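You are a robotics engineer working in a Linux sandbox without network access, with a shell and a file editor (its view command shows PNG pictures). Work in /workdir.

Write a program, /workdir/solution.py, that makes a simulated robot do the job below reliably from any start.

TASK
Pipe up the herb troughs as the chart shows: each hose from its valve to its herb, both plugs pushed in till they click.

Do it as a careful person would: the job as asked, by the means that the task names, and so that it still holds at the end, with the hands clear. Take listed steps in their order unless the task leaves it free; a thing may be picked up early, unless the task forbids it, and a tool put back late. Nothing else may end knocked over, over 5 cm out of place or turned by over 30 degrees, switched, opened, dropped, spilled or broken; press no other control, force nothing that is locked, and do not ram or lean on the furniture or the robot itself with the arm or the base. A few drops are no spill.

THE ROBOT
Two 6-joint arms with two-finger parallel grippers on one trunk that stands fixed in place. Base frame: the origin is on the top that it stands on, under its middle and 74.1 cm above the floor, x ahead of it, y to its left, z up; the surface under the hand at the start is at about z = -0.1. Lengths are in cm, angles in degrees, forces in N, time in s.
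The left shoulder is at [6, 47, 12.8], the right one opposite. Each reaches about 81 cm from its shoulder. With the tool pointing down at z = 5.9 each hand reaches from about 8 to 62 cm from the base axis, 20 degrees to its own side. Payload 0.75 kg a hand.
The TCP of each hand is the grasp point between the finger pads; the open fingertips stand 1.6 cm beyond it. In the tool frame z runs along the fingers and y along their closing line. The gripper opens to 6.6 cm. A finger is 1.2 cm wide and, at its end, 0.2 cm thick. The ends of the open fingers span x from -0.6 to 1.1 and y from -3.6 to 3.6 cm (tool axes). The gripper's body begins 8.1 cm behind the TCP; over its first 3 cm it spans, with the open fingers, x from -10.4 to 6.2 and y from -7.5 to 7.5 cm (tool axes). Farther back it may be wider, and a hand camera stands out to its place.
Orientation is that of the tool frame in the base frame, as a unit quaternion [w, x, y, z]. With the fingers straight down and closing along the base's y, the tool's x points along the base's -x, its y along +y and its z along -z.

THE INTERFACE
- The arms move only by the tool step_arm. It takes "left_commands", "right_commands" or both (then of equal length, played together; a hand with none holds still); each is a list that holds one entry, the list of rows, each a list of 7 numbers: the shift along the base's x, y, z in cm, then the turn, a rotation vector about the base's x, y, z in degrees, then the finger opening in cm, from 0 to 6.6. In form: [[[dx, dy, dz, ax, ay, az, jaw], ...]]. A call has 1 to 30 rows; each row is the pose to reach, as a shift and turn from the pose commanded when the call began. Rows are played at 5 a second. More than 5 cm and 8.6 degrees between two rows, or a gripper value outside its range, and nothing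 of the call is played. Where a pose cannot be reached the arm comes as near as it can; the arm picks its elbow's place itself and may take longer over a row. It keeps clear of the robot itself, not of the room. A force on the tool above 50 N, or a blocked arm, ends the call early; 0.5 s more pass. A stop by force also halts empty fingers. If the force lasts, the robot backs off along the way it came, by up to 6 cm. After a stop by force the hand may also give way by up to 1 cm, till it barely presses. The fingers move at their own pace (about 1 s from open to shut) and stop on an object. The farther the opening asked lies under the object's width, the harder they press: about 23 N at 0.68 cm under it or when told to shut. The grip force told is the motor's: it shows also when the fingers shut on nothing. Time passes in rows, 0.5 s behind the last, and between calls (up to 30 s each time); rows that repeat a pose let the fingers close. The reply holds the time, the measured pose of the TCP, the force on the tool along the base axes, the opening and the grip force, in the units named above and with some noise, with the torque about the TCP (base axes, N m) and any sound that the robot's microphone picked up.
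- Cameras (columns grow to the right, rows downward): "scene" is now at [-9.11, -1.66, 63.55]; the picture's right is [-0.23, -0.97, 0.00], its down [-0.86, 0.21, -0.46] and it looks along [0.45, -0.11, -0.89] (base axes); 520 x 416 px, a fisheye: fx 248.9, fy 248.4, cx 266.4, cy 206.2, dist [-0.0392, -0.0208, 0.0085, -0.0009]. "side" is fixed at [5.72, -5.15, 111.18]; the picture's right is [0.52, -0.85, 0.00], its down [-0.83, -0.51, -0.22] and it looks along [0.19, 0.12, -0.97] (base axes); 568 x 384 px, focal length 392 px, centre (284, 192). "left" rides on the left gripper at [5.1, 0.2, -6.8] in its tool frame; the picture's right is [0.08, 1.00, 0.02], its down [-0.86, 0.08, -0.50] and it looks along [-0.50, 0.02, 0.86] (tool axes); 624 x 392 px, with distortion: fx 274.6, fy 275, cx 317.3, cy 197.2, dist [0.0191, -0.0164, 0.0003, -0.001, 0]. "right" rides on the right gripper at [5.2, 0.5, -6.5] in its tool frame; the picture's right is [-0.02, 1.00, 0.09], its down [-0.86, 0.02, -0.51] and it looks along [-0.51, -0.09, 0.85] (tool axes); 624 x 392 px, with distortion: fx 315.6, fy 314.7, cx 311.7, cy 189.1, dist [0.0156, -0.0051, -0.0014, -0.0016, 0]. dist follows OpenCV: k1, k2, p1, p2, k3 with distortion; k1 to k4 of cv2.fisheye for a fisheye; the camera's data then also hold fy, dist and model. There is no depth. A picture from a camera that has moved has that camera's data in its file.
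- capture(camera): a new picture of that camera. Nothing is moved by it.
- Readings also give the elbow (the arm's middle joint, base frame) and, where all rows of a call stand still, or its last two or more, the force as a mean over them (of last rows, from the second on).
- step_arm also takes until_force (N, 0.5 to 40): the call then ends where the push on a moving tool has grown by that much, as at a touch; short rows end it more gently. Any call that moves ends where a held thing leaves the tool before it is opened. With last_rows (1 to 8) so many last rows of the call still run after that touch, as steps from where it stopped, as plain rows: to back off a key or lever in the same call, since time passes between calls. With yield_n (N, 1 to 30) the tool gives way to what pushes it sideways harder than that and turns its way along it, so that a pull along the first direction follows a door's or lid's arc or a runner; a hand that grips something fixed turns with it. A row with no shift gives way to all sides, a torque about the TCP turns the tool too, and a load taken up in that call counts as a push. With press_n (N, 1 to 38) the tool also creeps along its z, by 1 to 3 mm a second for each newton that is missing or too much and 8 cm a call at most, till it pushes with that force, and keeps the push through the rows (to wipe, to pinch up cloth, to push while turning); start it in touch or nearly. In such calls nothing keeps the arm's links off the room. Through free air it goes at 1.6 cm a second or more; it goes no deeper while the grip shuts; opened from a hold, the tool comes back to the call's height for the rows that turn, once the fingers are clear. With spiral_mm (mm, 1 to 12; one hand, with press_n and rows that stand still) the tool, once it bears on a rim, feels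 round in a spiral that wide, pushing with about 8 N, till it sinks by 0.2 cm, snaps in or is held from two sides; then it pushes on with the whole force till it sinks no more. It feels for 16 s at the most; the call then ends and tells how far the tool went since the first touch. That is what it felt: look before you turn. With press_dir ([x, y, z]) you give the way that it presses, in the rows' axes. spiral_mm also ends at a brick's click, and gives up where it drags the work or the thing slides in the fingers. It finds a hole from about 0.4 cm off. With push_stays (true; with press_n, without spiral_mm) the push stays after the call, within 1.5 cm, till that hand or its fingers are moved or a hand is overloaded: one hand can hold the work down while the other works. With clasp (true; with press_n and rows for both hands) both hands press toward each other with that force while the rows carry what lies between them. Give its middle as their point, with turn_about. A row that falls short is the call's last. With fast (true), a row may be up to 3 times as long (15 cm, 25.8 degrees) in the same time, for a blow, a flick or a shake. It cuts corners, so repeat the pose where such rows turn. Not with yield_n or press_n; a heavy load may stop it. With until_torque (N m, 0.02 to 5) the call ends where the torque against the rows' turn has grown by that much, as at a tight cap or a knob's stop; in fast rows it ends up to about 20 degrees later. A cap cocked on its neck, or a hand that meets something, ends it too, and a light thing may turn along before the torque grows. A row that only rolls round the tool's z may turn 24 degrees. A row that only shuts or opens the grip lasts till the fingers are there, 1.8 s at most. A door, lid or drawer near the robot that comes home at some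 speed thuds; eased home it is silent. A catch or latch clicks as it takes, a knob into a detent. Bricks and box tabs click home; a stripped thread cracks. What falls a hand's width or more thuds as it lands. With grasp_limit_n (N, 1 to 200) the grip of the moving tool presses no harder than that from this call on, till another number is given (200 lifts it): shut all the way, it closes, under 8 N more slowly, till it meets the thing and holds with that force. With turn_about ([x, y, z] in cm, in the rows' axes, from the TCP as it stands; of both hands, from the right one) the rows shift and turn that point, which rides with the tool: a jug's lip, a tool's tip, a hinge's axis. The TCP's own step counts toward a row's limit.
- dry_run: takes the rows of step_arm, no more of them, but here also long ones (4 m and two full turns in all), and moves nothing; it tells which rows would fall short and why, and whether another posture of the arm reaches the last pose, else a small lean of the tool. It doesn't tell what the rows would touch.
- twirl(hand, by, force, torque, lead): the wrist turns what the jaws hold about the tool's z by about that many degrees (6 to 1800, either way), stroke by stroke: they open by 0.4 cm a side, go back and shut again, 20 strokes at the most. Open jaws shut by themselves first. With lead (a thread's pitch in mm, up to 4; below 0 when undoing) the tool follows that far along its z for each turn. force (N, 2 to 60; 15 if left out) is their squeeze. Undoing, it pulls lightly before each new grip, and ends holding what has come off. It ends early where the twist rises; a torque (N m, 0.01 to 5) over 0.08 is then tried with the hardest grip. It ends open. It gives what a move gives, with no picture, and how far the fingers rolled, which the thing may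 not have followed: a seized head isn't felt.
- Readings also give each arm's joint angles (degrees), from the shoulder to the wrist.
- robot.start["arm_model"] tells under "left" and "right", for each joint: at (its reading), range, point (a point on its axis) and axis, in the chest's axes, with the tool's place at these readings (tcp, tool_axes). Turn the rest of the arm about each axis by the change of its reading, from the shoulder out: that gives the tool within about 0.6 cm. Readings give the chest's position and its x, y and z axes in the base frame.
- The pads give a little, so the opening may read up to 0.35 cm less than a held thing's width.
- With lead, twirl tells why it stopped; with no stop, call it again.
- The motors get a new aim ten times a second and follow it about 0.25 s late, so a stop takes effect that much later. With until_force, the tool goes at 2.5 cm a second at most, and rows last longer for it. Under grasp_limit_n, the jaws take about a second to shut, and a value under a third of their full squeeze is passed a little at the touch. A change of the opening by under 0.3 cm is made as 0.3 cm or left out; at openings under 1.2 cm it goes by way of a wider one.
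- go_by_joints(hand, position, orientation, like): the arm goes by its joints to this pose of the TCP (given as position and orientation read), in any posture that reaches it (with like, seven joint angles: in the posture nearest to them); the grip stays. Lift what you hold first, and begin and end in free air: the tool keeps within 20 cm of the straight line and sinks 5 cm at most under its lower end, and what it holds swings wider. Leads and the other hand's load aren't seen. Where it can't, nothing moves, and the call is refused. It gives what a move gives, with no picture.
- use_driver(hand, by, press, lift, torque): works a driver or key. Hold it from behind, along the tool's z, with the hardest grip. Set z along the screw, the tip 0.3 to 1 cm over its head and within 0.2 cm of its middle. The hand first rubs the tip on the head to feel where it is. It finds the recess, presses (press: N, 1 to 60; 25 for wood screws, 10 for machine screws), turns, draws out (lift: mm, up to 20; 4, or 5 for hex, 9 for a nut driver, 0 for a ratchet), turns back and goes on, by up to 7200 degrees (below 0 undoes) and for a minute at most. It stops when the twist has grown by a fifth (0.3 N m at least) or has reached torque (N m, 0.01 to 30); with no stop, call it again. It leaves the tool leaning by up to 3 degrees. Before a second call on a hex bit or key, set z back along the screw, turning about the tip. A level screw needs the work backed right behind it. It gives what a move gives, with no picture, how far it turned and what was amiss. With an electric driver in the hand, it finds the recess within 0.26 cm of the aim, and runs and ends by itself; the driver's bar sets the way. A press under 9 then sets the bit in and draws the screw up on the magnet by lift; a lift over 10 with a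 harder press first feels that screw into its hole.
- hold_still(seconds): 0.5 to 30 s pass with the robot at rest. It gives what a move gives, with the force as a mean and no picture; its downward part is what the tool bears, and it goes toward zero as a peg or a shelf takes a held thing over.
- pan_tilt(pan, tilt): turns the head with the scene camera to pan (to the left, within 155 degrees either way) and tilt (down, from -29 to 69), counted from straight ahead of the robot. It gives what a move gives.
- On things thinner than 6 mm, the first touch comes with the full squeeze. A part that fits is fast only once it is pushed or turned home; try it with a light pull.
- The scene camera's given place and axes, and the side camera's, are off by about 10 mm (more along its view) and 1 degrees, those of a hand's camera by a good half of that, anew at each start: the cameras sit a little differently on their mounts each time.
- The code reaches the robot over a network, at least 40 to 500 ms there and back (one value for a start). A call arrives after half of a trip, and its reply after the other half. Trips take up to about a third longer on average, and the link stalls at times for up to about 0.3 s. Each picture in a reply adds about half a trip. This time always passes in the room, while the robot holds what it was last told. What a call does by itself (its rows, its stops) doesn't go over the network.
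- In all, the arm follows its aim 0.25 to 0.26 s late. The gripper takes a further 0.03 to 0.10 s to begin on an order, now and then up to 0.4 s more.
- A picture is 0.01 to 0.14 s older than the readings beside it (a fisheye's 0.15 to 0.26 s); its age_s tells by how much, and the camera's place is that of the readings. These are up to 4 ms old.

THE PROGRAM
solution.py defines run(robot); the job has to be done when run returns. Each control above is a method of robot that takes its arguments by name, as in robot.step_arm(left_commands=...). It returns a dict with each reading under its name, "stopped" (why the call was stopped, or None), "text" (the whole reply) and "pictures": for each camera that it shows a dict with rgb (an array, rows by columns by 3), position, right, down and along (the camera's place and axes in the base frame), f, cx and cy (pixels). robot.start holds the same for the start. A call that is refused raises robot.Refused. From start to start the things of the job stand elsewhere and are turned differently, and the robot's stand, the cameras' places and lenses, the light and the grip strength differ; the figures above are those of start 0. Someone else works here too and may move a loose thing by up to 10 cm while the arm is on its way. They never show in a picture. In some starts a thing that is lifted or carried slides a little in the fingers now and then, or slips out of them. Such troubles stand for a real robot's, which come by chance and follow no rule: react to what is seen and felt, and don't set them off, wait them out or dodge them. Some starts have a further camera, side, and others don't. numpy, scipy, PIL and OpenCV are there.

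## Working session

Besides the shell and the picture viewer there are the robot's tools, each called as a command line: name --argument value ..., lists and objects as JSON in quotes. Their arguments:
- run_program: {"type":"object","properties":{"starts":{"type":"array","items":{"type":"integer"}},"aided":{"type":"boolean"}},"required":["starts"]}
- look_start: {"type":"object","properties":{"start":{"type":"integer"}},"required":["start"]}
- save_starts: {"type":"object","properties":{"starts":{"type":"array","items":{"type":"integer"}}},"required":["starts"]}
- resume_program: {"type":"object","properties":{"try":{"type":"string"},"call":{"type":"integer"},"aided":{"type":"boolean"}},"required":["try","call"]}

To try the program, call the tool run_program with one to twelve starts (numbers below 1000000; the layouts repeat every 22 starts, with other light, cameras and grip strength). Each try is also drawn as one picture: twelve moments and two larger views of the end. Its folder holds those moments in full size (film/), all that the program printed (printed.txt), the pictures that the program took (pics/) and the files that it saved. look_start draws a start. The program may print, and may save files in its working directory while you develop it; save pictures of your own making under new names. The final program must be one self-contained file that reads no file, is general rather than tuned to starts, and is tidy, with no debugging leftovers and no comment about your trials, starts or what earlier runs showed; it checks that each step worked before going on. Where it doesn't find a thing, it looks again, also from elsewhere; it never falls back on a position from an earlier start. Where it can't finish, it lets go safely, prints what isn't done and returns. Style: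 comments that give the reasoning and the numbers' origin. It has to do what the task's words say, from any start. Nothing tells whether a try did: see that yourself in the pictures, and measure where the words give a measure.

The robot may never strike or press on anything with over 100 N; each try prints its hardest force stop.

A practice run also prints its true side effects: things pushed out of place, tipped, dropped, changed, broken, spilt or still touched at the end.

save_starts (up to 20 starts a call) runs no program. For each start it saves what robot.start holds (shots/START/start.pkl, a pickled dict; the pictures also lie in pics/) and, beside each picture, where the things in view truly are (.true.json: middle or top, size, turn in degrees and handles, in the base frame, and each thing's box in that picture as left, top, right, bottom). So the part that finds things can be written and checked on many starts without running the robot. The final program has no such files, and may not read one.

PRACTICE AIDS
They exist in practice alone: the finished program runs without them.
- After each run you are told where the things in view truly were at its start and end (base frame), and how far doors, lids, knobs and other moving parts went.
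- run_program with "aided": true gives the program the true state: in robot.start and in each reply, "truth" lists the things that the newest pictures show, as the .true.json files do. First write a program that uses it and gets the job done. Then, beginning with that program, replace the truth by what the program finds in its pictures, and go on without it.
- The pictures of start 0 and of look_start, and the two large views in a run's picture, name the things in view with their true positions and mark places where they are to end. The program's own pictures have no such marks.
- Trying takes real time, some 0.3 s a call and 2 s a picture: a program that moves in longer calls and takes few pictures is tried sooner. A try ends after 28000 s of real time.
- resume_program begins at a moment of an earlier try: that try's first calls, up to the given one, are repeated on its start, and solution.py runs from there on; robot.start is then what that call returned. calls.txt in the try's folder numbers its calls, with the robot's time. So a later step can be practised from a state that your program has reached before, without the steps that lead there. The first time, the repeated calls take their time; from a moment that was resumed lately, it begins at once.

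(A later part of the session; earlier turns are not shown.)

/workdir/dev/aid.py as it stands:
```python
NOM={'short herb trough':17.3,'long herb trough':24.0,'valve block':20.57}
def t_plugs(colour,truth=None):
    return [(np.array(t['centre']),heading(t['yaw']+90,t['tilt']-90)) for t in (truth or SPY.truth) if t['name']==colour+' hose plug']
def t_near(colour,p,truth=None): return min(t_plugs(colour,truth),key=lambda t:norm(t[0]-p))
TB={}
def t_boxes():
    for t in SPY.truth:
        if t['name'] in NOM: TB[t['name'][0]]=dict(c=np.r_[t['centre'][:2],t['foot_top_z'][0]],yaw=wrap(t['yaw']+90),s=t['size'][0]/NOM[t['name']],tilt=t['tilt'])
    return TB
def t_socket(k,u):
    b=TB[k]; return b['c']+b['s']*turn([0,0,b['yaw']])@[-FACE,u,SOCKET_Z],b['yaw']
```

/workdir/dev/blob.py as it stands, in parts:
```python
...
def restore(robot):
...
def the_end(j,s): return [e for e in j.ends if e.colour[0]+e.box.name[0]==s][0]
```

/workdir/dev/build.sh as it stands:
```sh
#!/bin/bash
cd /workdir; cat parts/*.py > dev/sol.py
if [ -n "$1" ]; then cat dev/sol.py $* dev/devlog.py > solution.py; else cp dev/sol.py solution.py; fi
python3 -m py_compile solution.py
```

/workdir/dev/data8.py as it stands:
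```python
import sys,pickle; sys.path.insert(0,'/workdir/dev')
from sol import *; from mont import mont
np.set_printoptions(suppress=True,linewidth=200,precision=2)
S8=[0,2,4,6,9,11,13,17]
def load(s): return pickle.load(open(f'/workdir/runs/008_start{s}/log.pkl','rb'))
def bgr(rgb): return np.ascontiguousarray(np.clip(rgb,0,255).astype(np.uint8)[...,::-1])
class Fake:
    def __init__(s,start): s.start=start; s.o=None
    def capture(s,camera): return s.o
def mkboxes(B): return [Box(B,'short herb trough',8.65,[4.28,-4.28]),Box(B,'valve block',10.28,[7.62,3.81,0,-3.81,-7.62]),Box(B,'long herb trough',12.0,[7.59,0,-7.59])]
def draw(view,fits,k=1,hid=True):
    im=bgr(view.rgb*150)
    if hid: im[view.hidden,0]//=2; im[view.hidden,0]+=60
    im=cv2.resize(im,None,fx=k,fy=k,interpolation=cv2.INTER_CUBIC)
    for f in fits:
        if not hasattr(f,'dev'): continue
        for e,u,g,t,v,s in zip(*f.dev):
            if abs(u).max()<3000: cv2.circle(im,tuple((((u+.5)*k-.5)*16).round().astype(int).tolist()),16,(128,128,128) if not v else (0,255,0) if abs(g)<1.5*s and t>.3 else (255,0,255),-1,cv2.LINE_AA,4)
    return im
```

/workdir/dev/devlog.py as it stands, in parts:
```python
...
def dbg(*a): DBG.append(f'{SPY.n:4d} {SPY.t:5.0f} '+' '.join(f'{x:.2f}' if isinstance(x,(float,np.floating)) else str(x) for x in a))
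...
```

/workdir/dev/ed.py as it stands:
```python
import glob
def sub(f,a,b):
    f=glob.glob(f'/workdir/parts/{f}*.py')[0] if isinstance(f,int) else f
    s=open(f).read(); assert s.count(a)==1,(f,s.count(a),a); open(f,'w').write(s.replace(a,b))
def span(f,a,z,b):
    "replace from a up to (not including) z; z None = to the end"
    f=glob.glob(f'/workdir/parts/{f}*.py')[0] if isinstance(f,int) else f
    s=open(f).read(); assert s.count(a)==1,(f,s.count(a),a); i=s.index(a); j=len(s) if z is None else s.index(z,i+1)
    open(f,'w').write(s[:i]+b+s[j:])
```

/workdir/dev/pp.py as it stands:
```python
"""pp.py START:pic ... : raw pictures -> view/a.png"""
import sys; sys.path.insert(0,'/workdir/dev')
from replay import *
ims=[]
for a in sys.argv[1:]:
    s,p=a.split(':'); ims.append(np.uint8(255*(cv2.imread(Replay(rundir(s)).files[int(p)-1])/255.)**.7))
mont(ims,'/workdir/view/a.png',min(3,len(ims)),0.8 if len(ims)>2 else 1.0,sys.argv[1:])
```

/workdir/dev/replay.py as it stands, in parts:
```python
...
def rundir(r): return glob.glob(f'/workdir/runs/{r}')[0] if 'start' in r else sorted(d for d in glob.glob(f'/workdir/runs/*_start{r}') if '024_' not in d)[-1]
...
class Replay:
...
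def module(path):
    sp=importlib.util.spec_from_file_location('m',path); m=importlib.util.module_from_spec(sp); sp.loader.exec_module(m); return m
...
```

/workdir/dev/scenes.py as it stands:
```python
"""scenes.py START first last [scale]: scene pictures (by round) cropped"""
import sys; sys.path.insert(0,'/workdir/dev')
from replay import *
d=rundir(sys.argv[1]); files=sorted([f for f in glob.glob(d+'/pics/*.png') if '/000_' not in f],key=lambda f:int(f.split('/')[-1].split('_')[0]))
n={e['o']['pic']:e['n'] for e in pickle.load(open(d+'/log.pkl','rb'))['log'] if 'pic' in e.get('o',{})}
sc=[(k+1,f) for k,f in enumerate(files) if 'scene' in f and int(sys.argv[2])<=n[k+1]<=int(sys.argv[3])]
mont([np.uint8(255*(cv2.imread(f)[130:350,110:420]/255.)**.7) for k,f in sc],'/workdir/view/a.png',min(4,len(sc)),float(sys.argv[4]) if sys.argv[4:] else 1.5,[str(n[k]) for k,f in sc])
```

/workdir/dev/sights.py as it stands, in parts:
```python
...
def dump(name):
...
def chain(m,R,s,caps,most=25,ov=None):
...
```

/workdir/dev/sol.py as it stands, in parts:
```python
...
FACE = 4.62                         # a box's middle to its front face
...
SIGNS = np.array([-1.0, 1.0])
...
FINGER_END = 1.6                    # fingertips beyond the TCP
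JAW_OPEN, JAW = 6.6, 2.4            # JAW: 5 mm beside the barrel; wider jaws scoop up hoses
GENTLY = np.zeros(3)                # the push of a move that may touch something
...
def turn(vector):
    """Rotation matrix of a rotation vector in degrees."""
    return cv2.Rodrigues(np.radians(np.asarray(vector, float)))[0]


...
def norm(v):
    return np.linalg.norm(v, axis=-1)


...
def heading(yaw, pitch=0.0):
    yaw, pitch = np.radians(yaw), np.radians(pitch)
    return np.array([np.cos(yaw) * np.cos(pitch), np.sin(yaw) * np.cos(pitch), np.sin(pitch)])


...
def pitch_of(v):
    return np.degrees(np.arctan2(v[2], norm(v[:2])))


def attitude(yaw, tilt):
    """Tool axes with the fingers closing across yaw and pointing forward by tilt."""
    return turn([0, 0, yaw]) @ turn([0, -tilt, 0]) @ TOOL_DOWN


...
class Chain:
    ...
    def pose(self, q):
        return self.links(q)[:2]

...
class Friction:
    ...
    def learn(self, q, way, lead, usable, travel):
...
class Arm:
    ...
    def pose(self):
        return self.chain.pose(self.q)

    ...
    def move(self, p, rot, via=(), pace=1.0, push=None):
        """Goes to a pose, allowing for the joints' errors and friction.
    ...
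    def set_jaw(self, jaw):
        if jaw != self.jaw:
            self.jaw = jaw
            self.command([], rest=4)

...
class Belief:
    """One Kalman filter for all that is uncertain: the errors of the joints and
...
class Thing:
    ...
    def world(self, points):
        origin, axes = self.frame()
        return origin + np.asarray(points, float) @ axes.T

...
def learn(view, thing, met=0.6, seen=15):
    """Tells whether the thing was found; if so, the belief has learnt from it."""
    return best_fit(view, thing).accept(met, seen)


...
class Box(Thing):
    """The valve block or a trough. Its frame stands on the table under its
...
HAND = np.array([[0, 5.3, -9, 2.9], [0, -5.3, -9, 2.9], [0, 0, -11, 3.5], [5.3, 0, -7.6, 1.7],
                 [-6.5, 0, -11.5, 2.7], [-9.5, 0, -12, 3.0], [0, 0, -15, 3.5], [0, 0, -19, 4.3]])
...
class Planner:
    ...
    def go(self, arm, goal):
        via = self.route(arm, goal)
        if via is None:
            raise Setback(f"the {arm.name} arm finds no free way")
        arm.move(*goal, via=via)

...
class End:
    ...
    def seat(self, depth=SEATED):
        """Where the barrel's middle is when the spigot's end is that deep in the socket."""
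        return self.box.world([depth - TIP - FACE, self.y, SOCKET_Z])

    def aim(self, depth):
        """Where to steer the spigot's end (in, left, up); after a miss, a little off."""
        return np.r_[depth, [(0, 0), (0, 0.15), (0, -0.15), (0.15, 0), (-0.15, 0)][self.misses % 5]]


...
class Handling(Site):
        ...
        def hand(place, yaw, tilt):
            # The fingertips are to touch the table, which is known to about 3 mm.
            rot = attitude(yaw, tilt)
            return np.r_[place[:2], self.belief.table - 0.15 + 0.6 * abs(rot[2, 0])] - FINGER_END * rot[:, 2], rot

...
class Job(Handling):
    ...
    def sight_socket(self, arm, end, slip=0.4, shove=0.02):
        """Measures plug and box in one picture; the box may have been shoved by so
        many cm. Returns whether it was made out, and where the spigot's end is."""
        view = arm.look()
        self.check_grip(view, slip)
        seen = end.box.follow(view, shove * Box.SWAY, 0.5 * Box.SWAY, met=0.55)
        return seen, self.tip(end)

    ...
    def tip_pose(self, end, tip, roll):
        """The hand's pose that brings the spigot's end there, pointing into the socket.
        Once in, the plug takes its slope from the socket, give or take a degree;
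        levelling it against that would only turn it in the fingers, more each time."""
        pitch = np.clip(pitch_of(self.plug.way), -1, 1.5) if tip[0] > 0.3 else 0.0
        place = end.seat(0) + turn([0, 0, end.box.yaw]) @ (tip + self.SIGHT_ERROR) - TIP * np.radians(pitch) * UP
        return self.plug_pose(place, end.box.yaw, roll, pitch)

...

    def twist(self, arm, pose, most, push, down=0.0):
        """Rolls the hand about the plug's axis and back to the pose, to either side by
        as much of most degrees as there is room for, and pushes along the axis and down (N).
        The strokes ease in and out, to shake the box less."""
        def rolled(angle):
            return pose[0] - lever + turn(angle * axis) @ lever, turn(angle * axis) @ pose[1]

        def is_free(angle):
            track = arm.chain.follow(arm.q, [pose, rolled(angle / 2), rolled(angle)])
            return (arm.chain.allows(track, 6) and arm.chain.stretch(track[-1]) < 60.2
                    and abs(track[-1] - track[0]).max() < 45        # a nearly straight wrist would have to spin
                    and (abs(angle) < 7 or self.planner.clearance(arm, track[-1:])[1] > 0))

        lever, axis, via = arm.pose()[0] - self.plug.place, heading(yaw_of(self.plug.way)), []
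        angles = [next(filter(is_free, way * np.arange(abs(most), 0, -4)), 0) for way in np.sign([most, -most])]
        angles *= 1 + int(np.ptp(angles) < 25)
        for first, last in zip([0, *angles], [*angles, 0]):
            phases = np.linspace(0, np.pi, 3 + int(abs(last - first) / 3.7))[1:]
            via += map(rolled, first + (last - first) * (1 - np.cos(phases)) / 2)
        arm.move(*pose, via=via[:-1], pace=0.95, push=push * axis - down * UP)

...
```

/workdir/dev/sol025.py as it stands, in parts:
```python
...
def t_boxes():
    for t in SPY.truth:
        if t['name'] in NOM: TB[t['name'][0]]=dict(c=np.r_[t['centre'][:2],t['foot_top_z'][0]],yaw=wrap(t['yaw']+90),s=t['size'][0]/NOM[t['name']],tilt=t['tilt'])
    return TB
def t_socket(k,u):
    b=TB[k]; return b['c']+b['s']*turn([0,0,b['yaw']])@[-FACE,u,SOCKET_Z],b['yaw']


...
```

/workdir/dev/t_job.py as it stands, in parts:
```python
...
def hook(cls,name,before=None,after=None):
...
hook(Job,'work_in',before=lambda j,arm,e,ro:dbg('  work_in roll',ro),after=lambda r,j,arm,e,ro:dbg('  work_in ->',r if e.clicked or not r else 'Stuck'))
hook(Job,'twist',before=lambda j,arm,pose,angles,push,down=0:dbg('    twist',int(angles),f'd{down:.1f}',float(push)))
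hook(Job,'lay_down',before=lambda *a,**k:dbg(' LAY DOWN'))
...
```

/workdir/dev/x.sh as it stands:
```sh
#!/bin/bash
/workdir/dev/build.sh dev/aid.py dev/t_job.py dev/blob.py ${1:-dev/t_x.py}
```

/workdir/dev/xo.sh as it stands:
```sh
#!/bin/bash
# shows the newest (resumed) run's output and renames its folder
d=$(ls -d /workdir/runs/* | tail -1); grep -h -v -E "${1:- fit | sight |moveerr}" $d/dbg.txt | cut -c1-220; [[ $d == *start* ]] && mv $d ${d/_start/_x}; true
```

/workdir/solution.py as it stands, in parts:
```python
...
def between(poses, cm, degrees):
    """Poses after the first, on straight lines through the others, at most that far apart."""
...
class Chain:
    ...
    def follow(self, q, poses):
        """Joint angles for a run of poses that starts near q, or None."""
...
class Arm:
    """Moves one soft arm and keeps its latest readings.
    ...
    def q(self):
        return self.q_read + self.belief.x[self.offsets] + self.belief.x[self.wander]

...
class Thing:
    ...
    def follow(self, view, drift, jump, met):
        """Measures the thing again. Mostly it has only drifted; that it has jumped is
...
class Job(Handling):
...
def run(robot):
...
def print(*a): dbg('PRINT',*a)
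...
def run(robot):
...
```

```bash
cd /workdir; python3 - <<'E'
import sys; sys.path.insert(0,'/workdir/dev')
from ed import *
sub(60,'def twist(self, arm, pose, most, push, down=0.0):','def twist(self, arm, pose, most, push, down=0.0, rate=3.7):')
sub(60,'int(abs(last - first) / 3.7))','int(abs(last - first) / rate))')
E
sed -i "s/lambda j,arm,pose,angles,push,down=0:dbg('    twist',int(angles),f'd{down:.1f}',float(push))/lambda j,arm,pose,angles,push,down=0,rate=3.7:dbg('    twist',int(angles),f'd{down:.1f}',f'r{rate:.1f}',float(push))/" dev/t_job.py
cat > dev/t_lib.py <<'E'
def tbox(e):
    t_boxes(); so,yaw=t_socket(e.box.name[0],e.y); return np.r_[so[:2],yaw]
LAST={}
hook(Arm,'read',after=lambda r,a,reply:LAST.update(F=np.array(reply[a.name+'_contact_force'])))
def looker(j,arm,e):
    j.sight_socket(arm,e); b0=tbox(e); R=turn([0,0,e.box.yaw]); hand=[arm.pose()[0]]; s0=e.seat()
    def look(*tag):
        seen,tip=j.sight_socket(arm,e,slip=1,shove=0.04+0.5*norm(arm.pose()[0]-hand[0])); hand[0]=arm.pose()[0]
        dbg('X',*tag,'tip',tip,'box',(tbox(e)-b0)@R,'seen',(e.seat()-s0)@R,'tilt %.1f pitch %.1f'%(j.plug.tilt,pitch_of(j.plug.way)))
        return tip
    return look
E
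cat dev/t_lib.py - > dev/t_x.py <<'E'
def test(robot):
    j=restore(robot); e=the_end(j,'ol'); arm=j.plug.arm; roll=10; look=looker(j,arm,e)
    j.twist(arm,j.tip_pose(e,e.aim(.1),roll),8,2,0); tip=look('first')
    for k,push in enumerate((2,2,2,2,2.5,3,3.5,4,4.3,4.6,4.9,5.2,5.5,5.8)):
        j.twist(arm,j.tip_pose(e,tip+[.05,0,0],roll),22*(-1)**k,push,0,1.2); tip=look('twist',push)
        if arm.heard_click: break
E
dev/x.sh
```

```text
(no output)
```

resume_program --try "043_start71" --call 171 --aided true

```text
start 71: the program ran to its end; ended at 646 s after 60 calls; force stops 0; side effects: drip orange hose b is still touched; picture: runs/045_start71/film.png
truly, at the start (base frame, cm): drip hose with red plugs middle [28.2, 27.2, 0.2]; red hose plug middle [39.4, 34.1, 0.6], turned -67.0 degrees; red hose plug middle [38.4, 28.7, 0.6], turned -48.0 degrees; drip hose with blue plugs middle [23.8, 13.7, 0.2]; blue hose plug middle [34.1, 18.8, 0.6], turned -97.0 degrees; blue hose plug middle [36.6, 11.3, 0.6], turned -76.0 degrees; drip hose with yellow plugs middle [26.0, -6.0, 0.2]; yellow hose plug middle [36.6, 2.1, 0.6], turned -77.0 degrees; yellow hose plug middle [38.6, -10.3, 0.6], turned -85.0 degrees; drip hose with white plugs middle [22.6, -23.9, 0.2]; white hose plug middle [31.8, -15.2, 0.6], turned -73.0 degrees; white hose plug middle [35.7, -25.1, 0.6], turned -74.0 degrees; drip hose with orange plugs middle [31.5, -34.7, 0.2]; orange hose plug middle [42.9, -32.8, 0.6], turned -111.0 degrees; orange hose plug middle [43.4, -40.2, 0.6], turned -95.0 degrees; valve block middle [51.4, 1.7, 4.6], turned -85.0 degrees
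truly, at the end (base frame, cm): drip hose with red plugs middle [28.2, 27.2, 0.2]; red hose plug middle [39.4, 34.1, 0.6], turned -67.0 degrees; red hose plug middle [38.4, 28.7, 0.6], turned -48.0 degrees; drip hose with blue plugs middle [23.8, 13.7, 0.2]; blue hose plug middle [34.1, 18.8, 0.6], turned -97.0 degrees; blue hose plug middle [36.6, 11.3, 0.6], turned -76.0 degrees; drip hose with yellow plugs middle [26.0, -6.0, 0.2]; yellow hose plug middle [36.6, 2.1, 0.6], turned -77.0 degrees; yellow hose plug middle [38.6, -10.3, 0.6], turned -85.0 degrees; drip hose with white plugs middle [22.6, -23.9, 0.2]; white hose plug middle [31.8, -15.2, 0.6], turned -73.0 degrees; white hose plug middle [35.7, -25.1, 0.6], turned -74.0 degrees; drip hose with orange plugs middle [41.2, -23.3, 2.6]; orange hose plug middle [46.2, -6.5, 4.5], turned -83.0 degrees; orange hose plug middle [51.8, -34.2, 4.5], turned -41.0 degrees; long herb trough middle [49.9, -24.4, 6.5], turned -39.0 degrees
```

```bash
cd /workdir; dev/xo.sh " fit | sight |moveerr|   twist"; grep "Plug ok" runs/043_start71/dbg.txt | awk '$1>=258 && $1<=312' | sed 's/.*held//; s/err.*pitch/ /' | awk '{printf "%s %s; ", $(NF-1), $NF}'
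```

```text
   4   362 X first tip [0.2  0.   0.04] box [0. 0. 0.] seen [ 0.01 -0.02  0.  ] tilt 33.5 pitch 0.4
   8   382 X twist 2 tip [0.43 0.02 0.02] box [0. 0. 0.] seen [ 0.01 -0.03  0.02] tilt 33.6 pitch -0.0
  12   402 X twist 2 tip [0.48 0.02 0.01] box [0. 0. 0.] seen [ 0.08 -0.06  0.02] tilt 33.7 pitch 0.1
  16   422 X twist 2 tip [0.57 0.03 0.01] box [0.07 0.08 0.  ] seen [ 0.14 -0.08  0.03] tilt 33.6 pitch 0.2
  20   442 X twist 2 tip [0.58 0.02 0.  ] box [0.14 0.01 0.  ] seen [ 0.22 -0.11  0.04] tilt 33.5 pitch 0.4
  24   463 X twist 2.50 tip [0.61 0.03 0.  ] box [ 0.28 -0.07  1.  ] seen [ 0.34 -0.18  0.04] tilt 33.5 pitch 0.4
  28   483 X twist 3 tip [ 0.6   0.02 -0.  ] box [ 0.42 -0.06  1.  ] seen [ 0.51 -0.24  0.05] tilt 33.3 pitch 0.4
  32   503 X twist 3.50 tip [0.65 0.02 0.01] box [ 0.56 -0.13  2.  ] seen [ 0.67 -0.31  0.05] tilt 33.4 pitch 0.5
  36   523 X twist 4 tip [0.63 0.01 0.01] box [ 0.83 -0.19  3.  ] seen [ 0.89 -0.37  0.05] tilt 33.3 pitch 0.6
  40   544 X twist 4.30 tip [0.65 0.02 0.01] box [ 1.19 -0.32  4.  ] seen [ 1.18 -0.51  0.06] tilt 34.5 pitch -0.3
  44   564 X twist 4.60 tip [ 0.63  0.02 -0.  ] box [ 1.47 -0.38  5.  ] seen [ 1.44 -0.58  0.06] tilt 34.7 pitch -0.2
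  48   584 X twist 4.90 tip [0.65 0.02 0.01] box [ 1.69 -0.51  6.  ] seen [ 1.71 -0.7   0.06] tilt 35.0 pitch -0.4
  52   604 X twist 5.20 tip [0.63 0.03 0.  ] box [ 1.98 -0.56  7.  ] seen [ 2.03 -0.81  0.07] tilt 35.1 pitch -0.4
  56   625 X twist 5.50 tip [0.64 0.02 0.01] box [ 2.33 -0.53  8.  ] seen [ 2.38 -0.91  0.07] tilt 35.7 pitch -0.8
  60   645 X twist 5.80 tip [0.66 0.02 0.  ] box [ 2.55 -0.65  9.  ] seen [ 2.67 -1.    0.07] tilt 35.9 pitch -0.7
  60   645 END cpu 5.25 pics 16
-27.58] -0/1; -25.61] 2/3; -25.33] 0/1; ] 0/1; -25.38] 0/1; -25.35] -0/1; -25.35] -0/1; -25.45] 0/1; -25.54] 0/1; -25.44] 0/1; -25.03] 1/2; -24.87] 1/2; -24.56] 1/2; -22.91] 3/4; -20.54] 4/5; -18.32] 4/5; -16.56] 3/5; -15.09] 3/5; -12.12] 4/6; ] 4/6; -5.88] 5/7; -1.97] 6/9; -0.71] 3/6; -0.41] 3/6; 
```

```bash
cd /workdir; cat dev/t_lib.py - > dev/t_x.py <<'E'
def test(robot):
    j=restore(robot); arm=j.arms[0]; j.plug.arm=None
    for name,y in (('rs',0),('bv',1.9)):
        e=the_end(j,name); box=e.box; R=turn([0,0,box.yaw]); ax=heading(box.yaw); rot=attitude(box.yaw,45)
        def pose(d): return box.world([-FACE+d,y,4.0])-FINGER_END*rot[:,2],rot
        j.planner.go(arm,pose(-5)); learn(arm.look(),box,met=.4); arm.set_jaw(0); b0=tbox(e)
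        for d in (-2,-1.2,-.8,-.6,-.4,-.2,0,.2,.4,.6,.8,1.0,1.3,1.6):
            f=arm.move(*pose(d),pace=.3,push=GENTLY); arm.look()
            dbg('X',name,d,'box',(tbox(e)-b0)@R,'F',LAST['F']@R,'res',f@R)
            if norm((tbox(e)-b0)[:2])>.9: break
        arm.move(*pose(-5),pace=.5); arm.set_jaw(JAW)
E
dev/x.sh
```

```text
(no output)
```

resume_program --try "043_start71" --call 171 --aided true

```text
start 71: the program ran to its end; ended at 428 s after 60 calls; force stops 0; side effects: drip orange hose b is still touched; picture: runs/046_start71/film.png
truly, at the start (base frame, cm): drip hose with red plugs middle [28.2, 27.2, 0.2]; red hose plug middle [39.4, 34.1, 0.6], turned -67.0 degrees; red hose plug middle [38.4, 28.7, 0.6], turned -48.0 degrees; drip hose with blue plugs middle [23.8, 13.7, 0.2]; blue hose plug middle [34.1, 18.8, 0.6], turned -97.0 degrees; blue hose plug middle [36.6, 11.3, 0.6], turned -76.0 degrees; drip hose with yellow plugs middle [26.0, -6.0, 0.2]; yellow hose plug middle [36.6, 2.1, 0.6], turned -77.0 degrees; yellow hose plug middle [38.6, -10.3, 0.6], turned -85.0 degrees; drip hose with white plugs middle [22.6, -23.9, 0.2]; white hose plug middle [31.8, -15.2, 0.6], turned -73.0 degrees; white hose plug middle [35.7, -25.1, 0.6], turned -74.0 degrees; drip hose with orange plugs middle [31.5, -34.7, 0.2]; orange hose plug middle [42.9, -32.8, 0.6], turned -111.0 degrees; orange hose plug middle [43.4, -40.2, 0.6], turned -95.0 degrees; valve block middle [51.4, 1.7, 4.6], turned -85.0 degrees
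truly, at the end (base frame, cm): drip hose with red plugs middle [28.2, 27.2, 0.2]; red hose plug middle [39.4, 34.1, 0.6], turned -67.0 degrees; red hose plug middle [38.4, 28.7, 0.6], turned -48.0 degrees; drip hose with blue plugs middle [23.8, 13.7, 0.2]; blue hose plug middle [34.1, 18.8, 0.6], turned -97.0 degrees; blue hose plug middle [36.6, 11.3, 0.6], turned -76.0 degrees; drip hose with yellow plugs middle [26.0, -6.0, 0.2]; yellow hose plug middle [36.6, 2.1, 0.6], turned -77.0 degrees; yellow hose plug middle [38.6, -10.3, 0.6], turned -85.0 degrees; drip hose with white plugs middle [22.6, -23.9, 0.2]; white hose plug middle [31.8, -15.2, 0.6], turned -73.0 degrees; white hose plug middle [35.7, -25.1, 0.6], turned -74.0 degrees; drip hose with orange plugs middle [39.8, -23.2, 2.8]; orange hose plug middle [46.7, -6.4, 4.5], turned -84.0 degrees; orange hose plug middle [48.7, -35.6, 4.5], turned -48.0 degrees; valve block middle [52.1, 1.8, 4.6], turned -86.0 degrees
```

```bash
cd /workdir; dev/xo.sh " fit | sight |moveerr|   twist"
```

```text
   3   359    shut 0.00
   5   361 X rs -2 box [0. 0. 0.] F [-7.09  6.14  1.8 ] res [ 0.3   0.17 -0.5 ]
   7   363 X rs -1.20 box [0. 0. 0.] F [-7.33  5.76  2.5 ] res [ 0.92 -0.11 -1.06]
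   9   365 X rs -0.80 box [0. 0. 0.] F [-6.76  6.51  2.5 ] res [-0.15  0.26 -0.52]
  11   367 X rs -0.60 box [0. 0. 0.] F [ 0.81 -2.18  4.2 ] res [ 0.21 -0.21 -0.05]
  13   369 X rs -0.40 box [0. 0. 0.] F [-6.24  6.67  1.9 ] res [ 0.36  0.02 -0.77]
  15   372 X rs -0.20 box [0. 0. 0.] F [-1.79 -2.15  3.9 ] res [ 1.01  0.31 -0.13]
  17   374 X rs 0 box [ 0.1  -0.01  0.  ] F [-11.41   6.11   2.  ] res [0.77 1.76 0.16]
  19   376 X rs 0.20 box [ 0.3  -0.03  0.  ] F [-11.94   8.17   1.3 ] res [ 2.66  0.59 -1.31]
  21   378 X rs 0.40 box [ 0.6  -0.05  0.  ] F [-9.82  7.08  1.7 ] res [ 1.9   0.96 -0.07]
  23   380 X rs 0.60 box [0.81 0.03 0.  ] F [-11.55   7.93   0.6 ] res [ 0.6   1.37 -0.23]
  25   382 X rs 0.80 box [1.   0.01 0.  ] F [-10.94   5.77   0.5 ] res [ 2.08  0.05 -0.28]
  30   392    shut 0.00
  32   395 X bv -2 box [0. 0. 0.] F [-6.5  11.52  1.9 ] res [ 0.74  0.58 -0.1 ]
  34   397 X bv -1.20 box [0. 0. 0.] F [-6.82 12.85  1.7 ] res [ 0.14  0.48 -0.2 ]
  36   399 X bv -0.80 box [0. 0. 0.] F [-6.92 14.46  0.7 ] res [ 0.69  0.6  -0.12]
  38   401 X bv -0.60 box [0. 0. 0.] F [-6.86 12.15  1.8 ] res [ 0.53  0.06 -0.04]
  40   403 X bv -0.40 box [0. 0. 0.] F [-6.63 12.73  1.5 ] res [ 1.05 -0.29 -0.44]
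  42   405 X bv -0.20 box [0. 0. 0.] F [-7.69 13.4   1.2 ] res [ 1.38 -0.37 -0.56]
  44   407 X bv 0 box [0. 0. 0.] F [-8.6  13.26  0.1 ] res [1.94 0.29 0.07]
  46   409 X bv 0.20 box [0. 0. 0.] F [-1.53 -5.32 -2.8 ] res [ 3.23  0.82 -0.38]
  48   411 X bv 0.40 box [0. 0. 0.] F [-4.56 -2.52 -2.4 ] res [ 4.14  0.71 -0.76]
  50   414 X bv 0.60 box [0. 0. 0.] F [-13.99  15.09   1.6 ] res [ 5.12  0.46 -0.18]
  52   416 X bv 0.80 box [0.11 0.09 0.  ] F [-10.9    5.18  -3.2 ] res [ 6.21  0.9  -1.13]
  54   418 X bv 1.00 box [0.11 0.09 0.  ] F [-14.34  12.81   1.6 ] res [ 6.62  0.8  -0.63]
  56   421 X bv 1.30 box [0.31 0.08 0.  ] F [-15.67  13.89   0.9 ] res [ 7.34  0.31 -0.81]
  58   423 X bv 1.60 box [ 0.7   0.14 -1.  ] F [-11.26   4.3   -4.3 ] res [ 5.96  2.26 -0.63]
  60   428 END cpu 1.21 pics 27
```

```bash
cd /workdir
python3 - <<'E'
import sys; sys.path.insert(0,'/workdir/dev')
from ed import *
sub(60,', down=0.0, rate=3.7):',', down=0.0):')
sub(60,'int(abs(last - first) / rate))','int(abs(last - first) / 3.7))')
E
sed -i "s/,rate=3.7:dbg('    twist',int(angles),f'd{down:.1f}',f'r{rate:.1f}',float(push))/:dbg('    twist',int(angles),f'd{down:.1f}',float(push))/" dev/t_job.py
cat > dev/tracks.py <<'E'
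"""tracks.py RUNDIR...: dumps believed tracks of all moves, with box poses -> dump2/tr_*.pkl"""
import sys,inspect; sys.path.insert(0,'/workdir/dev')
from replay import *
for name in sys.argv[1:]:
    name,*last=name.split(':'); d=rundir(name); m=module(d+'/solution.py'); J=[]; T=[]; init=m.Job.__init__
    def i2(s,r,init=init): J.append(s); init(s,r)
    m.Job.__init__=i2; mv=m.Arm.move; R=Replay(d,int(last[0]) if last else 1e9)
    def move(a,p,rot,via=(),pace=1.0,push=None,mv=mv):
        j=J[0]; tr=a.chain.follow(a.q,m.between([a.pose(),*via,(p,rot)],1.5,4)); f=sys._getframe(1); who=[]
        while f and len(who)<3:
            if f.f_code.co_name not in('g','<genexpr>','go','attempt'): who.append(f.f_code.co_name)
            f=f.f_back
        rec=dict(n=R.k+1,arm=a.name,who=who,track=tr,jaw=a.opening,boxes=np.array([j.belief.x[b.pose] for b in j.boxes]),room=j.belief.x[j.belief.room].copy()); T.append(rec)
        try: return mv(a,p,rot,via,pace,push)
        finally: rec['end']=a.q.copy()
    m.Arm.move=move
    try: m.run(R)
    except (Done,RuntimeError): pass
    out=[]
    for r in T:
        a=J[0].arms[r['arm']=='right']
        if r['track'] is not None: r['poses']=[a.chain.pose(q) for q in [*r['track'],r['end']]]; out.append(r)
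    pickle.dump(out,open(f'/workdir/dump2/tr_{name}.pkl','wb')); print(name,len(out))
E
cd dev; export OMP_NUM_THREADS=1; (python3 tracks.py 043_start71:130 040_start49:100 040_start63:80 037_start50:120 040_start57 >/tmp/t1.txt 2>&1 &); timeout 570 python3 tracks.py 043_start85:215 040_start50 043_start59 2>&1 | grep start; cat /tmp/t1.txt | grep start
```

```text
043_start85 355
040_start50 342
043_start59 461
```

```bash
cd /workdir; python3 dev/ev.py 83 0 1020 | cut -c1-170; python3 dev/scenes.py 83 0 760 1
```

```text
83: 50 ov [29 -15 0] Wp19 [.03 0 0 0] PICK l[30 -15 1 -31 -0] 0 42 67CON 117True
123 ol [29 -15 0] Wp42 [0 0 0 1] PICK r[29 -15 1 -86 -3] 0 28 140CON 175True
181 yl [39 -2 0] Wp61 [0 0 0 0] PICK r[39 -2 1 25 0] 0 35 198CON 239True
245 wl [31 -11 0] Wp82 [0 0 0 0] PICK r[31 -11 1 -9 -0] 0 35 262CON 299True
305 bs [37 26 0] Wp103 [0 0 2.50 0] PICK l[38 26 1 32 1] 0 28 322CON 354True
360 rs [40 34 0] Wp123 [0 1.50 4 0] PICK l[40 34 1 318 1] 2 28 378CON 409True
415 rv [36 20 0] Wp144 [.67 0 3.25 1] 421PULL p145 left,[27,30,1],[28,38,1]
438 rv [32 24 0] Wp147 [.01 2.50 4.50 0] PICK l[32 25 1 -67 2] 2 17 460CON 511True
517 yv [31 -4 0] Wp174 [0 0 0 1] PICK r[31 -4 1 46 1] 0 20 534LAY
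545 yv [37 -13 0] Wp182 [.02 2.50 4.25 0] PICK l[37 -13 1 -28 7] 2 35 563CON 595True
601 bv [45 9 0] Wp200 [.04 2 4.50 1] PICK l[45 10 1 318 -3] 2 0 619!fingers do not get round plug
623 bv [45 8 0] Wp209 [.10 2.50 5 1] 629PULL p210 left,[35,18,1],[31,17,1]
644 bv [41 9 0] Wp212 [.03 2.50 5 0] PICK l[41 9 1 -52 -1] 2 28 666CON 699True
705 wv [45 -4 0] Wp242 [.74 2 5 1] 739PULL p243 None 739!plug cannot be taken as it lies
742 wv [45 -4 0] Wp245 [.74 2.50 5.50 0] 748PULL p246 right,[39,-8,1],[26,-5,1] TUG [37.0 -7.3 2.0] short 11.6
764 wv [37 -17 0] Wp248 [.03 2.50 4.75 0] 770PULL p249 right,[43,-7,1],[31,1,1] TUG [39.7 -5.0 1.9] short 10.5
787 wv [37 -17 0] Wp251 [.01 1.50 3.75 0] 793PULL p252 right,[43,-6,1],[31,2,1] TUG [40.1 -4.3 1.8] short 10.7
810 wv [37 -16 0] Wp254 [.02 0 2 0] 816PULL p255 right,[42 ,-7,1],[31,1,1] TUG [39.2 -4.7 2.1] short 10.4
834 wv [37 -16 0] Wp257 [.01 0 1.25 0] 840PULL p258 right,[42,-6,1],[31,1,1] TUG [38.4 -3.9 2.1] short 9.4
859 wv [37 -16 0] Wp260 [.02 0 1.25 0] 865PULL p261 right,[42,-6,1],[31 ,2,1] TUG [39.4 -4.6 1.8] short 10.5
883 wv [37 -19 0] Wp263 [0 2 4.25 0] 889PULL p264 None 889!plug cannot be taken as it lies
892 wv [37 -19 0] Wp266 [0 2 4.25 0] 898PULL p267 right,[45,-7,1],[35,3,1] TUG [40.8 -2.8 2.0] short 7.8
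918 wv [53 10 0] Wp277 [.39 2.50 5.50 0] 950PULL p278 None 950!plug cannot be taken as it lies
953 wv [43 -3 0] Wp291 [.46 2.50 5.50 0] 991PULL p292 None 991!plug cannot be taken as it lies 1017!done: wv END cpu 202.2 pics 303
```

View /workdir/view/a.png

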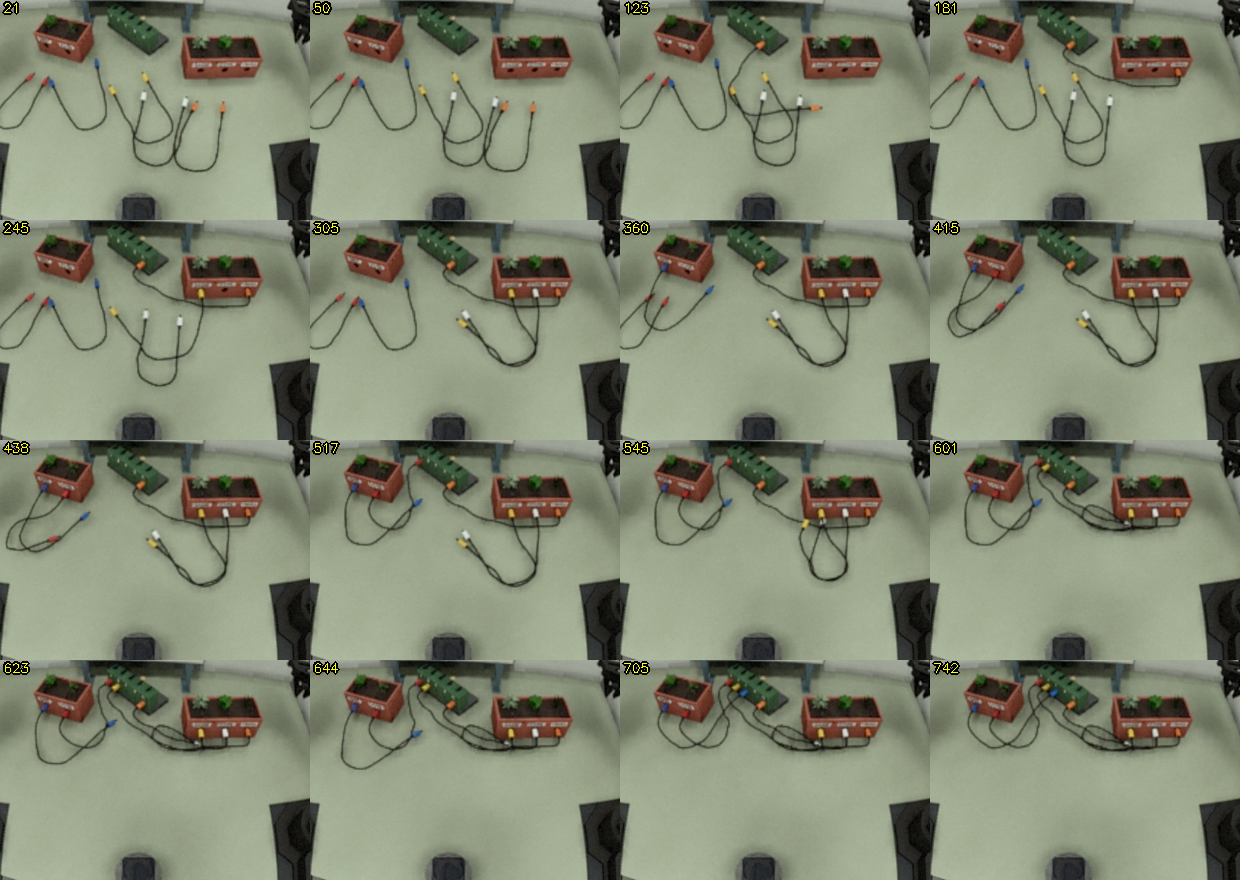

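```bash
cd /workdir; python3 dev/pp.py 83:174 83:182 83:248 83:249 83:258 83:264; cat /tmp/t1.txt | grep start
```

```text
043_start71 175
040_start49 145
040_start63 127
037_start50 141
040_start57 403
```

View /workdir/view/a.png

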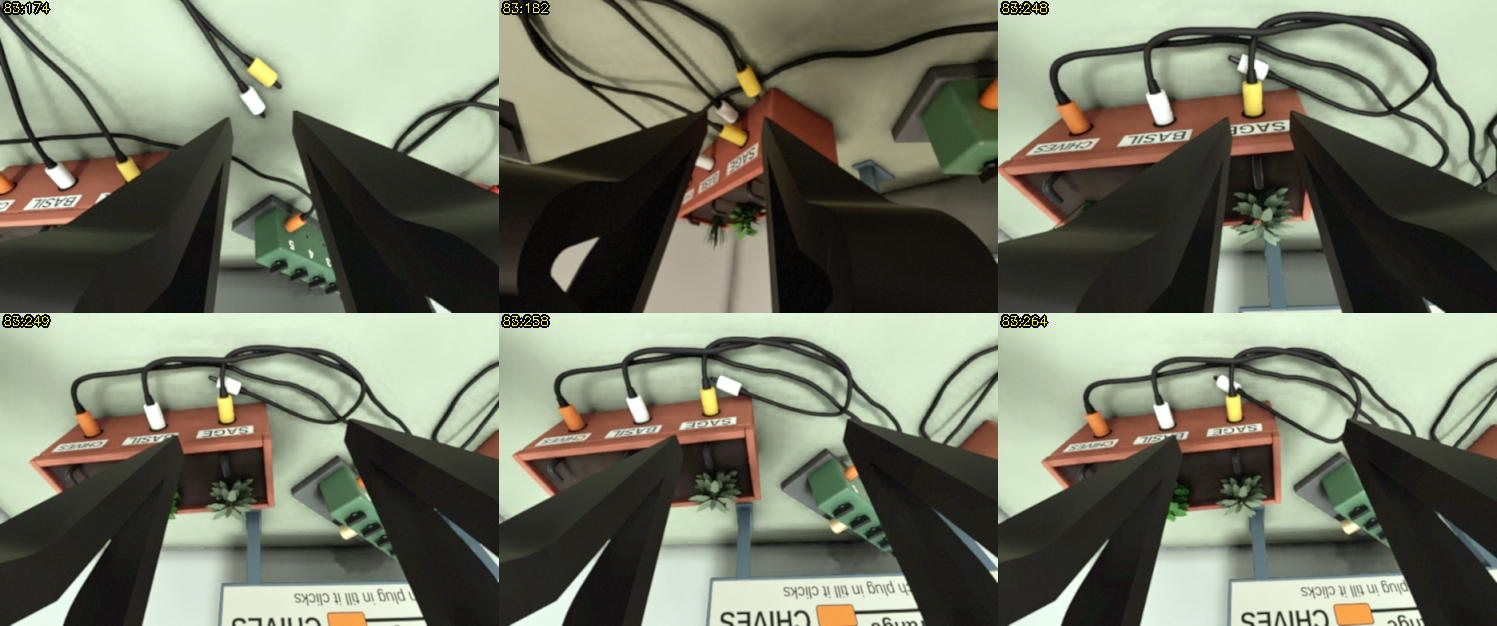

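```bash
cd /workdir; cat > dev/o_gap.py <<'E'
"""o_gap.py NAME..: closest believed approach of fingers (wedge) / hand (balls) to each box"""
import sys,pickle; sys.path.insert(0,'/workdir/dev')
from sol import *
from data8 import Fake
def wedge(jaw):
    end=np.array([[-0.4,0,0],[0.6,0,0],[0.6,0.15,0],[-0.4,0.15,0]])+[0,jaw/2,FINGER_END]
    g=np.array([[-0.295,0.075,-1],[0.21,0.075,-1],[0.21,0.434,-1],[-0.295,0.434,-1]])
    return np.vstack([(end+l*g)*[1,s,1] for l in np.arange(0,9,.4) for s in SIGNS])
B=Belief(); boxes=[Box(B,"long trough",11.79,(7.59,0.0,-7.59)),Box(B,"short trough",8.51,(4.28,-4.28)),Box(B,"valve block",9.59,(7.62,3.81,0.0,-3.81,-7.62))]
lim=float(__import__('os').environ.get('LIM',.45))
for name in sys.argv[1:]:
    ev=[]
    for r in pickle.load(open(f'/workdir/dump2/tr_{name}.pkl','rb')):
        W=wedge(r['jaw']); P=np.array([p+np.vstack([W,HAND[:,:3]])@R.T for p,R in r['poses']]); rad=np.r_[0*W[:,0],HAND[:,3]]
        for b,(x,y,yaw) in zip(boxes,r['boxes']):
            L=(P-[x,y,r['room'][0]])@turn([0,0,yaw])
            for k,part in enumerate(b.bulk):
                part=part*r['room'][1]; lo,hi=part.min(0),part.max(0); g=(norm(L-np.clip(L,lo,hi))+np.minimum(np.maximum(lo-L,L-hi).max(-1),0)-rad).min(0)
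                for tag,gg in (('f',g[:len(W)]),('h',g[len(W):])):
                    if gg.min()<lim+(0 if {'press_home','line_up','leave','work_in'}&set(r['who']) else .6):
                        i=gg.argmin(); key=(b.name[0]+str(k),f'f{W[i,2]:.0f}' if tag=='f' else f'h{i}')
                        old=[e for e in ev if e[0][0]==key[0] and e[0][1][0]==tag and r['n']-e[2]<12]
                        if old:
                            old[-1][2]=r['n']
                            if gg.min()<old[-1][3]: old[-1][0]=key; old[-1][3:]=[gg.min(),r['who'][0],r['n']]
                        else: ev.append([key,r['n'],r['n'],gg.min(),r['who'][0],r['n']])
    print(name,'; '.join(f'{a}-{b} {k[0]} {k[1]} {g:.2f} {w}@{n}' for k,a,b,g,w,n in ev))
E
dev/build.sh; cd dev; python3 o_gap.py 043_start71 040_start49 040_start63 037_start50 040_start50 040_start57 043_start85 043_start59; grep CONNECT ../runs/040_start57/dbg.txt ../runs/043_start59/dbg.txt -h | sed 's/the //g; s/plug at //; s/CONNECT//' | cut -c1-80
```

```text
043_start71 55-61 l0 h0 0.19 grip@58; 301-309 l0 f-4 -0.49 twist@309; 304-307 l1 h4 0.24 twist@304; 304-307 l3 h4 0.26 twist@304; 307-345 l2 h4 -0.14 draw_out@313; 309-309 l1 f-7 0.42 twist@309; 309-309 l2 f-7 0.43 twist@309; 322-330 l0 f-4 -0.25 twist@330; 324-330 l2 f-7 0.38 twist@330; 324-330 l3 f-7 0.41 twist@330; 330-330 l1 f-7 0.37 twist@330; 343-345 l0 f-4 -0.25 twist@345
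040_start49 55-61 l0 h0 0.32 lift@61; 242-245 l0 h1 0.33 twist@245; 263-266 l0 f-6 -0.28 grip@266; 266-266 l0 h0 0.69 grip@266
040_start63 123-135 l0 h3 0.13 twist@135
037_start50 94-108 v0 f2 0.08 let_go@108; 137-137 v2 h3 1.04 tow@137; 139-139 v0 h3 0.29 line_up@139; 153-220 l2 h5 0.01 twist@220; 220-220 l3 h5 0.34 twist@220; 223-224 v0 h3 -0.56 draw_out@223; 223-223 v2 h3 0.14 draw_out@223; 235-277 l2 h5 0.01 twist@256; 290-326 l2 h5 0.02 twist@290; 307-308 v0 h3 -0.37 draw_out@307; 307-307 v2 h3 -0.12 draw_out@307
040_start50 90-108 v0 f2 0.03 let_go@108; 155-173 l2 h5 0.06 twist@170; 182-184 l0 f2 0.41 let_go@184; 371-377 s0 f2 0.22 let_go@377; 549-552 s0 f2 0.41 let_go@552
040_start57 101-101 v0 f2 0.43 twist@101; 302-306 l0 f2 0.22 twist@304; 540-540 v0 f2 0.45 twist@540; 644-647 l0 f2 0.43 twist@644
043_start85 125-131 l0 h3 0.39 twist@131; 227-232 s0 f2 0.33 twist@227; 464-464 v0 f2 0.44 twist@464
043_start59 316-322 l0 f2 0.08 let_go@322; 549-552 v0 f2 0.40 twist@549; 564-570 l0 h0 -0.25 grip@567; 567-570 l2 h0 1.00 lift@570; 596-602 l0 f2 0.30 let_go@602; 710-713 l0 h1 0.29 twist@710
  66   125   red valve block 7.62 [ 0.  0. -4.  3.]
 124   242   red short trough -4.28 [ 0.12 10.   -4.    3.  ]
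 192   399   yellow valve block 3.81 [ 0.  0. -4.  3.]
 260   549   yellow long trough 7.59 [ 0.16 10.   -4.    3.  ]
 348   757   blue short trough 4.28 [ 0.  0. -4.  3.]
 406   890   blue valve block 0.00 [ 0.  0. -4.  3.]
 474  1040   orange valve block -7.62 [ 0.  0. -4.  3.]
 565  1246   orange long trough -7.59 [ 0.11 10.   -4.    3.  ]
 667  1496   white valve block -3.81 [ 0.25  0.   -4.    3.  ]
 762  1718   white long trough 0.00 [ 0.17 10.   -4.    3.  ]
  67   119   blue short trough 4.28 [  0.3 -10.   -4.    3. ]
 140   271   blue valve block 0.00 [  0.73 -20.    -4.     3.  ]
 216   429   yellow valve block 3.81 [  0.27 -10.    -4.     3.  ]
 287   583   yellow long trough 7.59 [ 0.01  0.   -4.    3.  ]
 364   736   red valve block 7.62 [ 0.01  0.   -4.    3.  ]
 428   866   red short trough -4.28 [  inf -20.   -4.    0.7]
 455   908   red short trough -4.28 [  inf -20.   -4.    0.7]
 481   948   red short trough -4.28 [  inf -20.   -4.    0.7]
 506   986   orange valve block -7.62 [  2.57 -20.    -4.     3.  ]
 572  1116   orange long trough -7.59 [ 0.  0. -4.  3.]
 626  1221   white long trough 0.00 [ 0.  0. -4.  3.]
 690  1357   white valve block -3.81 [  1.31 -10.    -4.     3.  ]
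 736  1436   red short trough -4.28 [  inf -20.   -4.    0.7]
 765  1480   red short trough -4.28 [  inf -20.   -4.    0.7]
 792  1523   red short trough -4.28 [  inf -20.   -4.    0.7]
 818  1563   red short trough -4.28 [  inf -20.   -4.    0.7]
 843  1602   red short trough -4.28 [  inf -20.   -4.    0.7]
```

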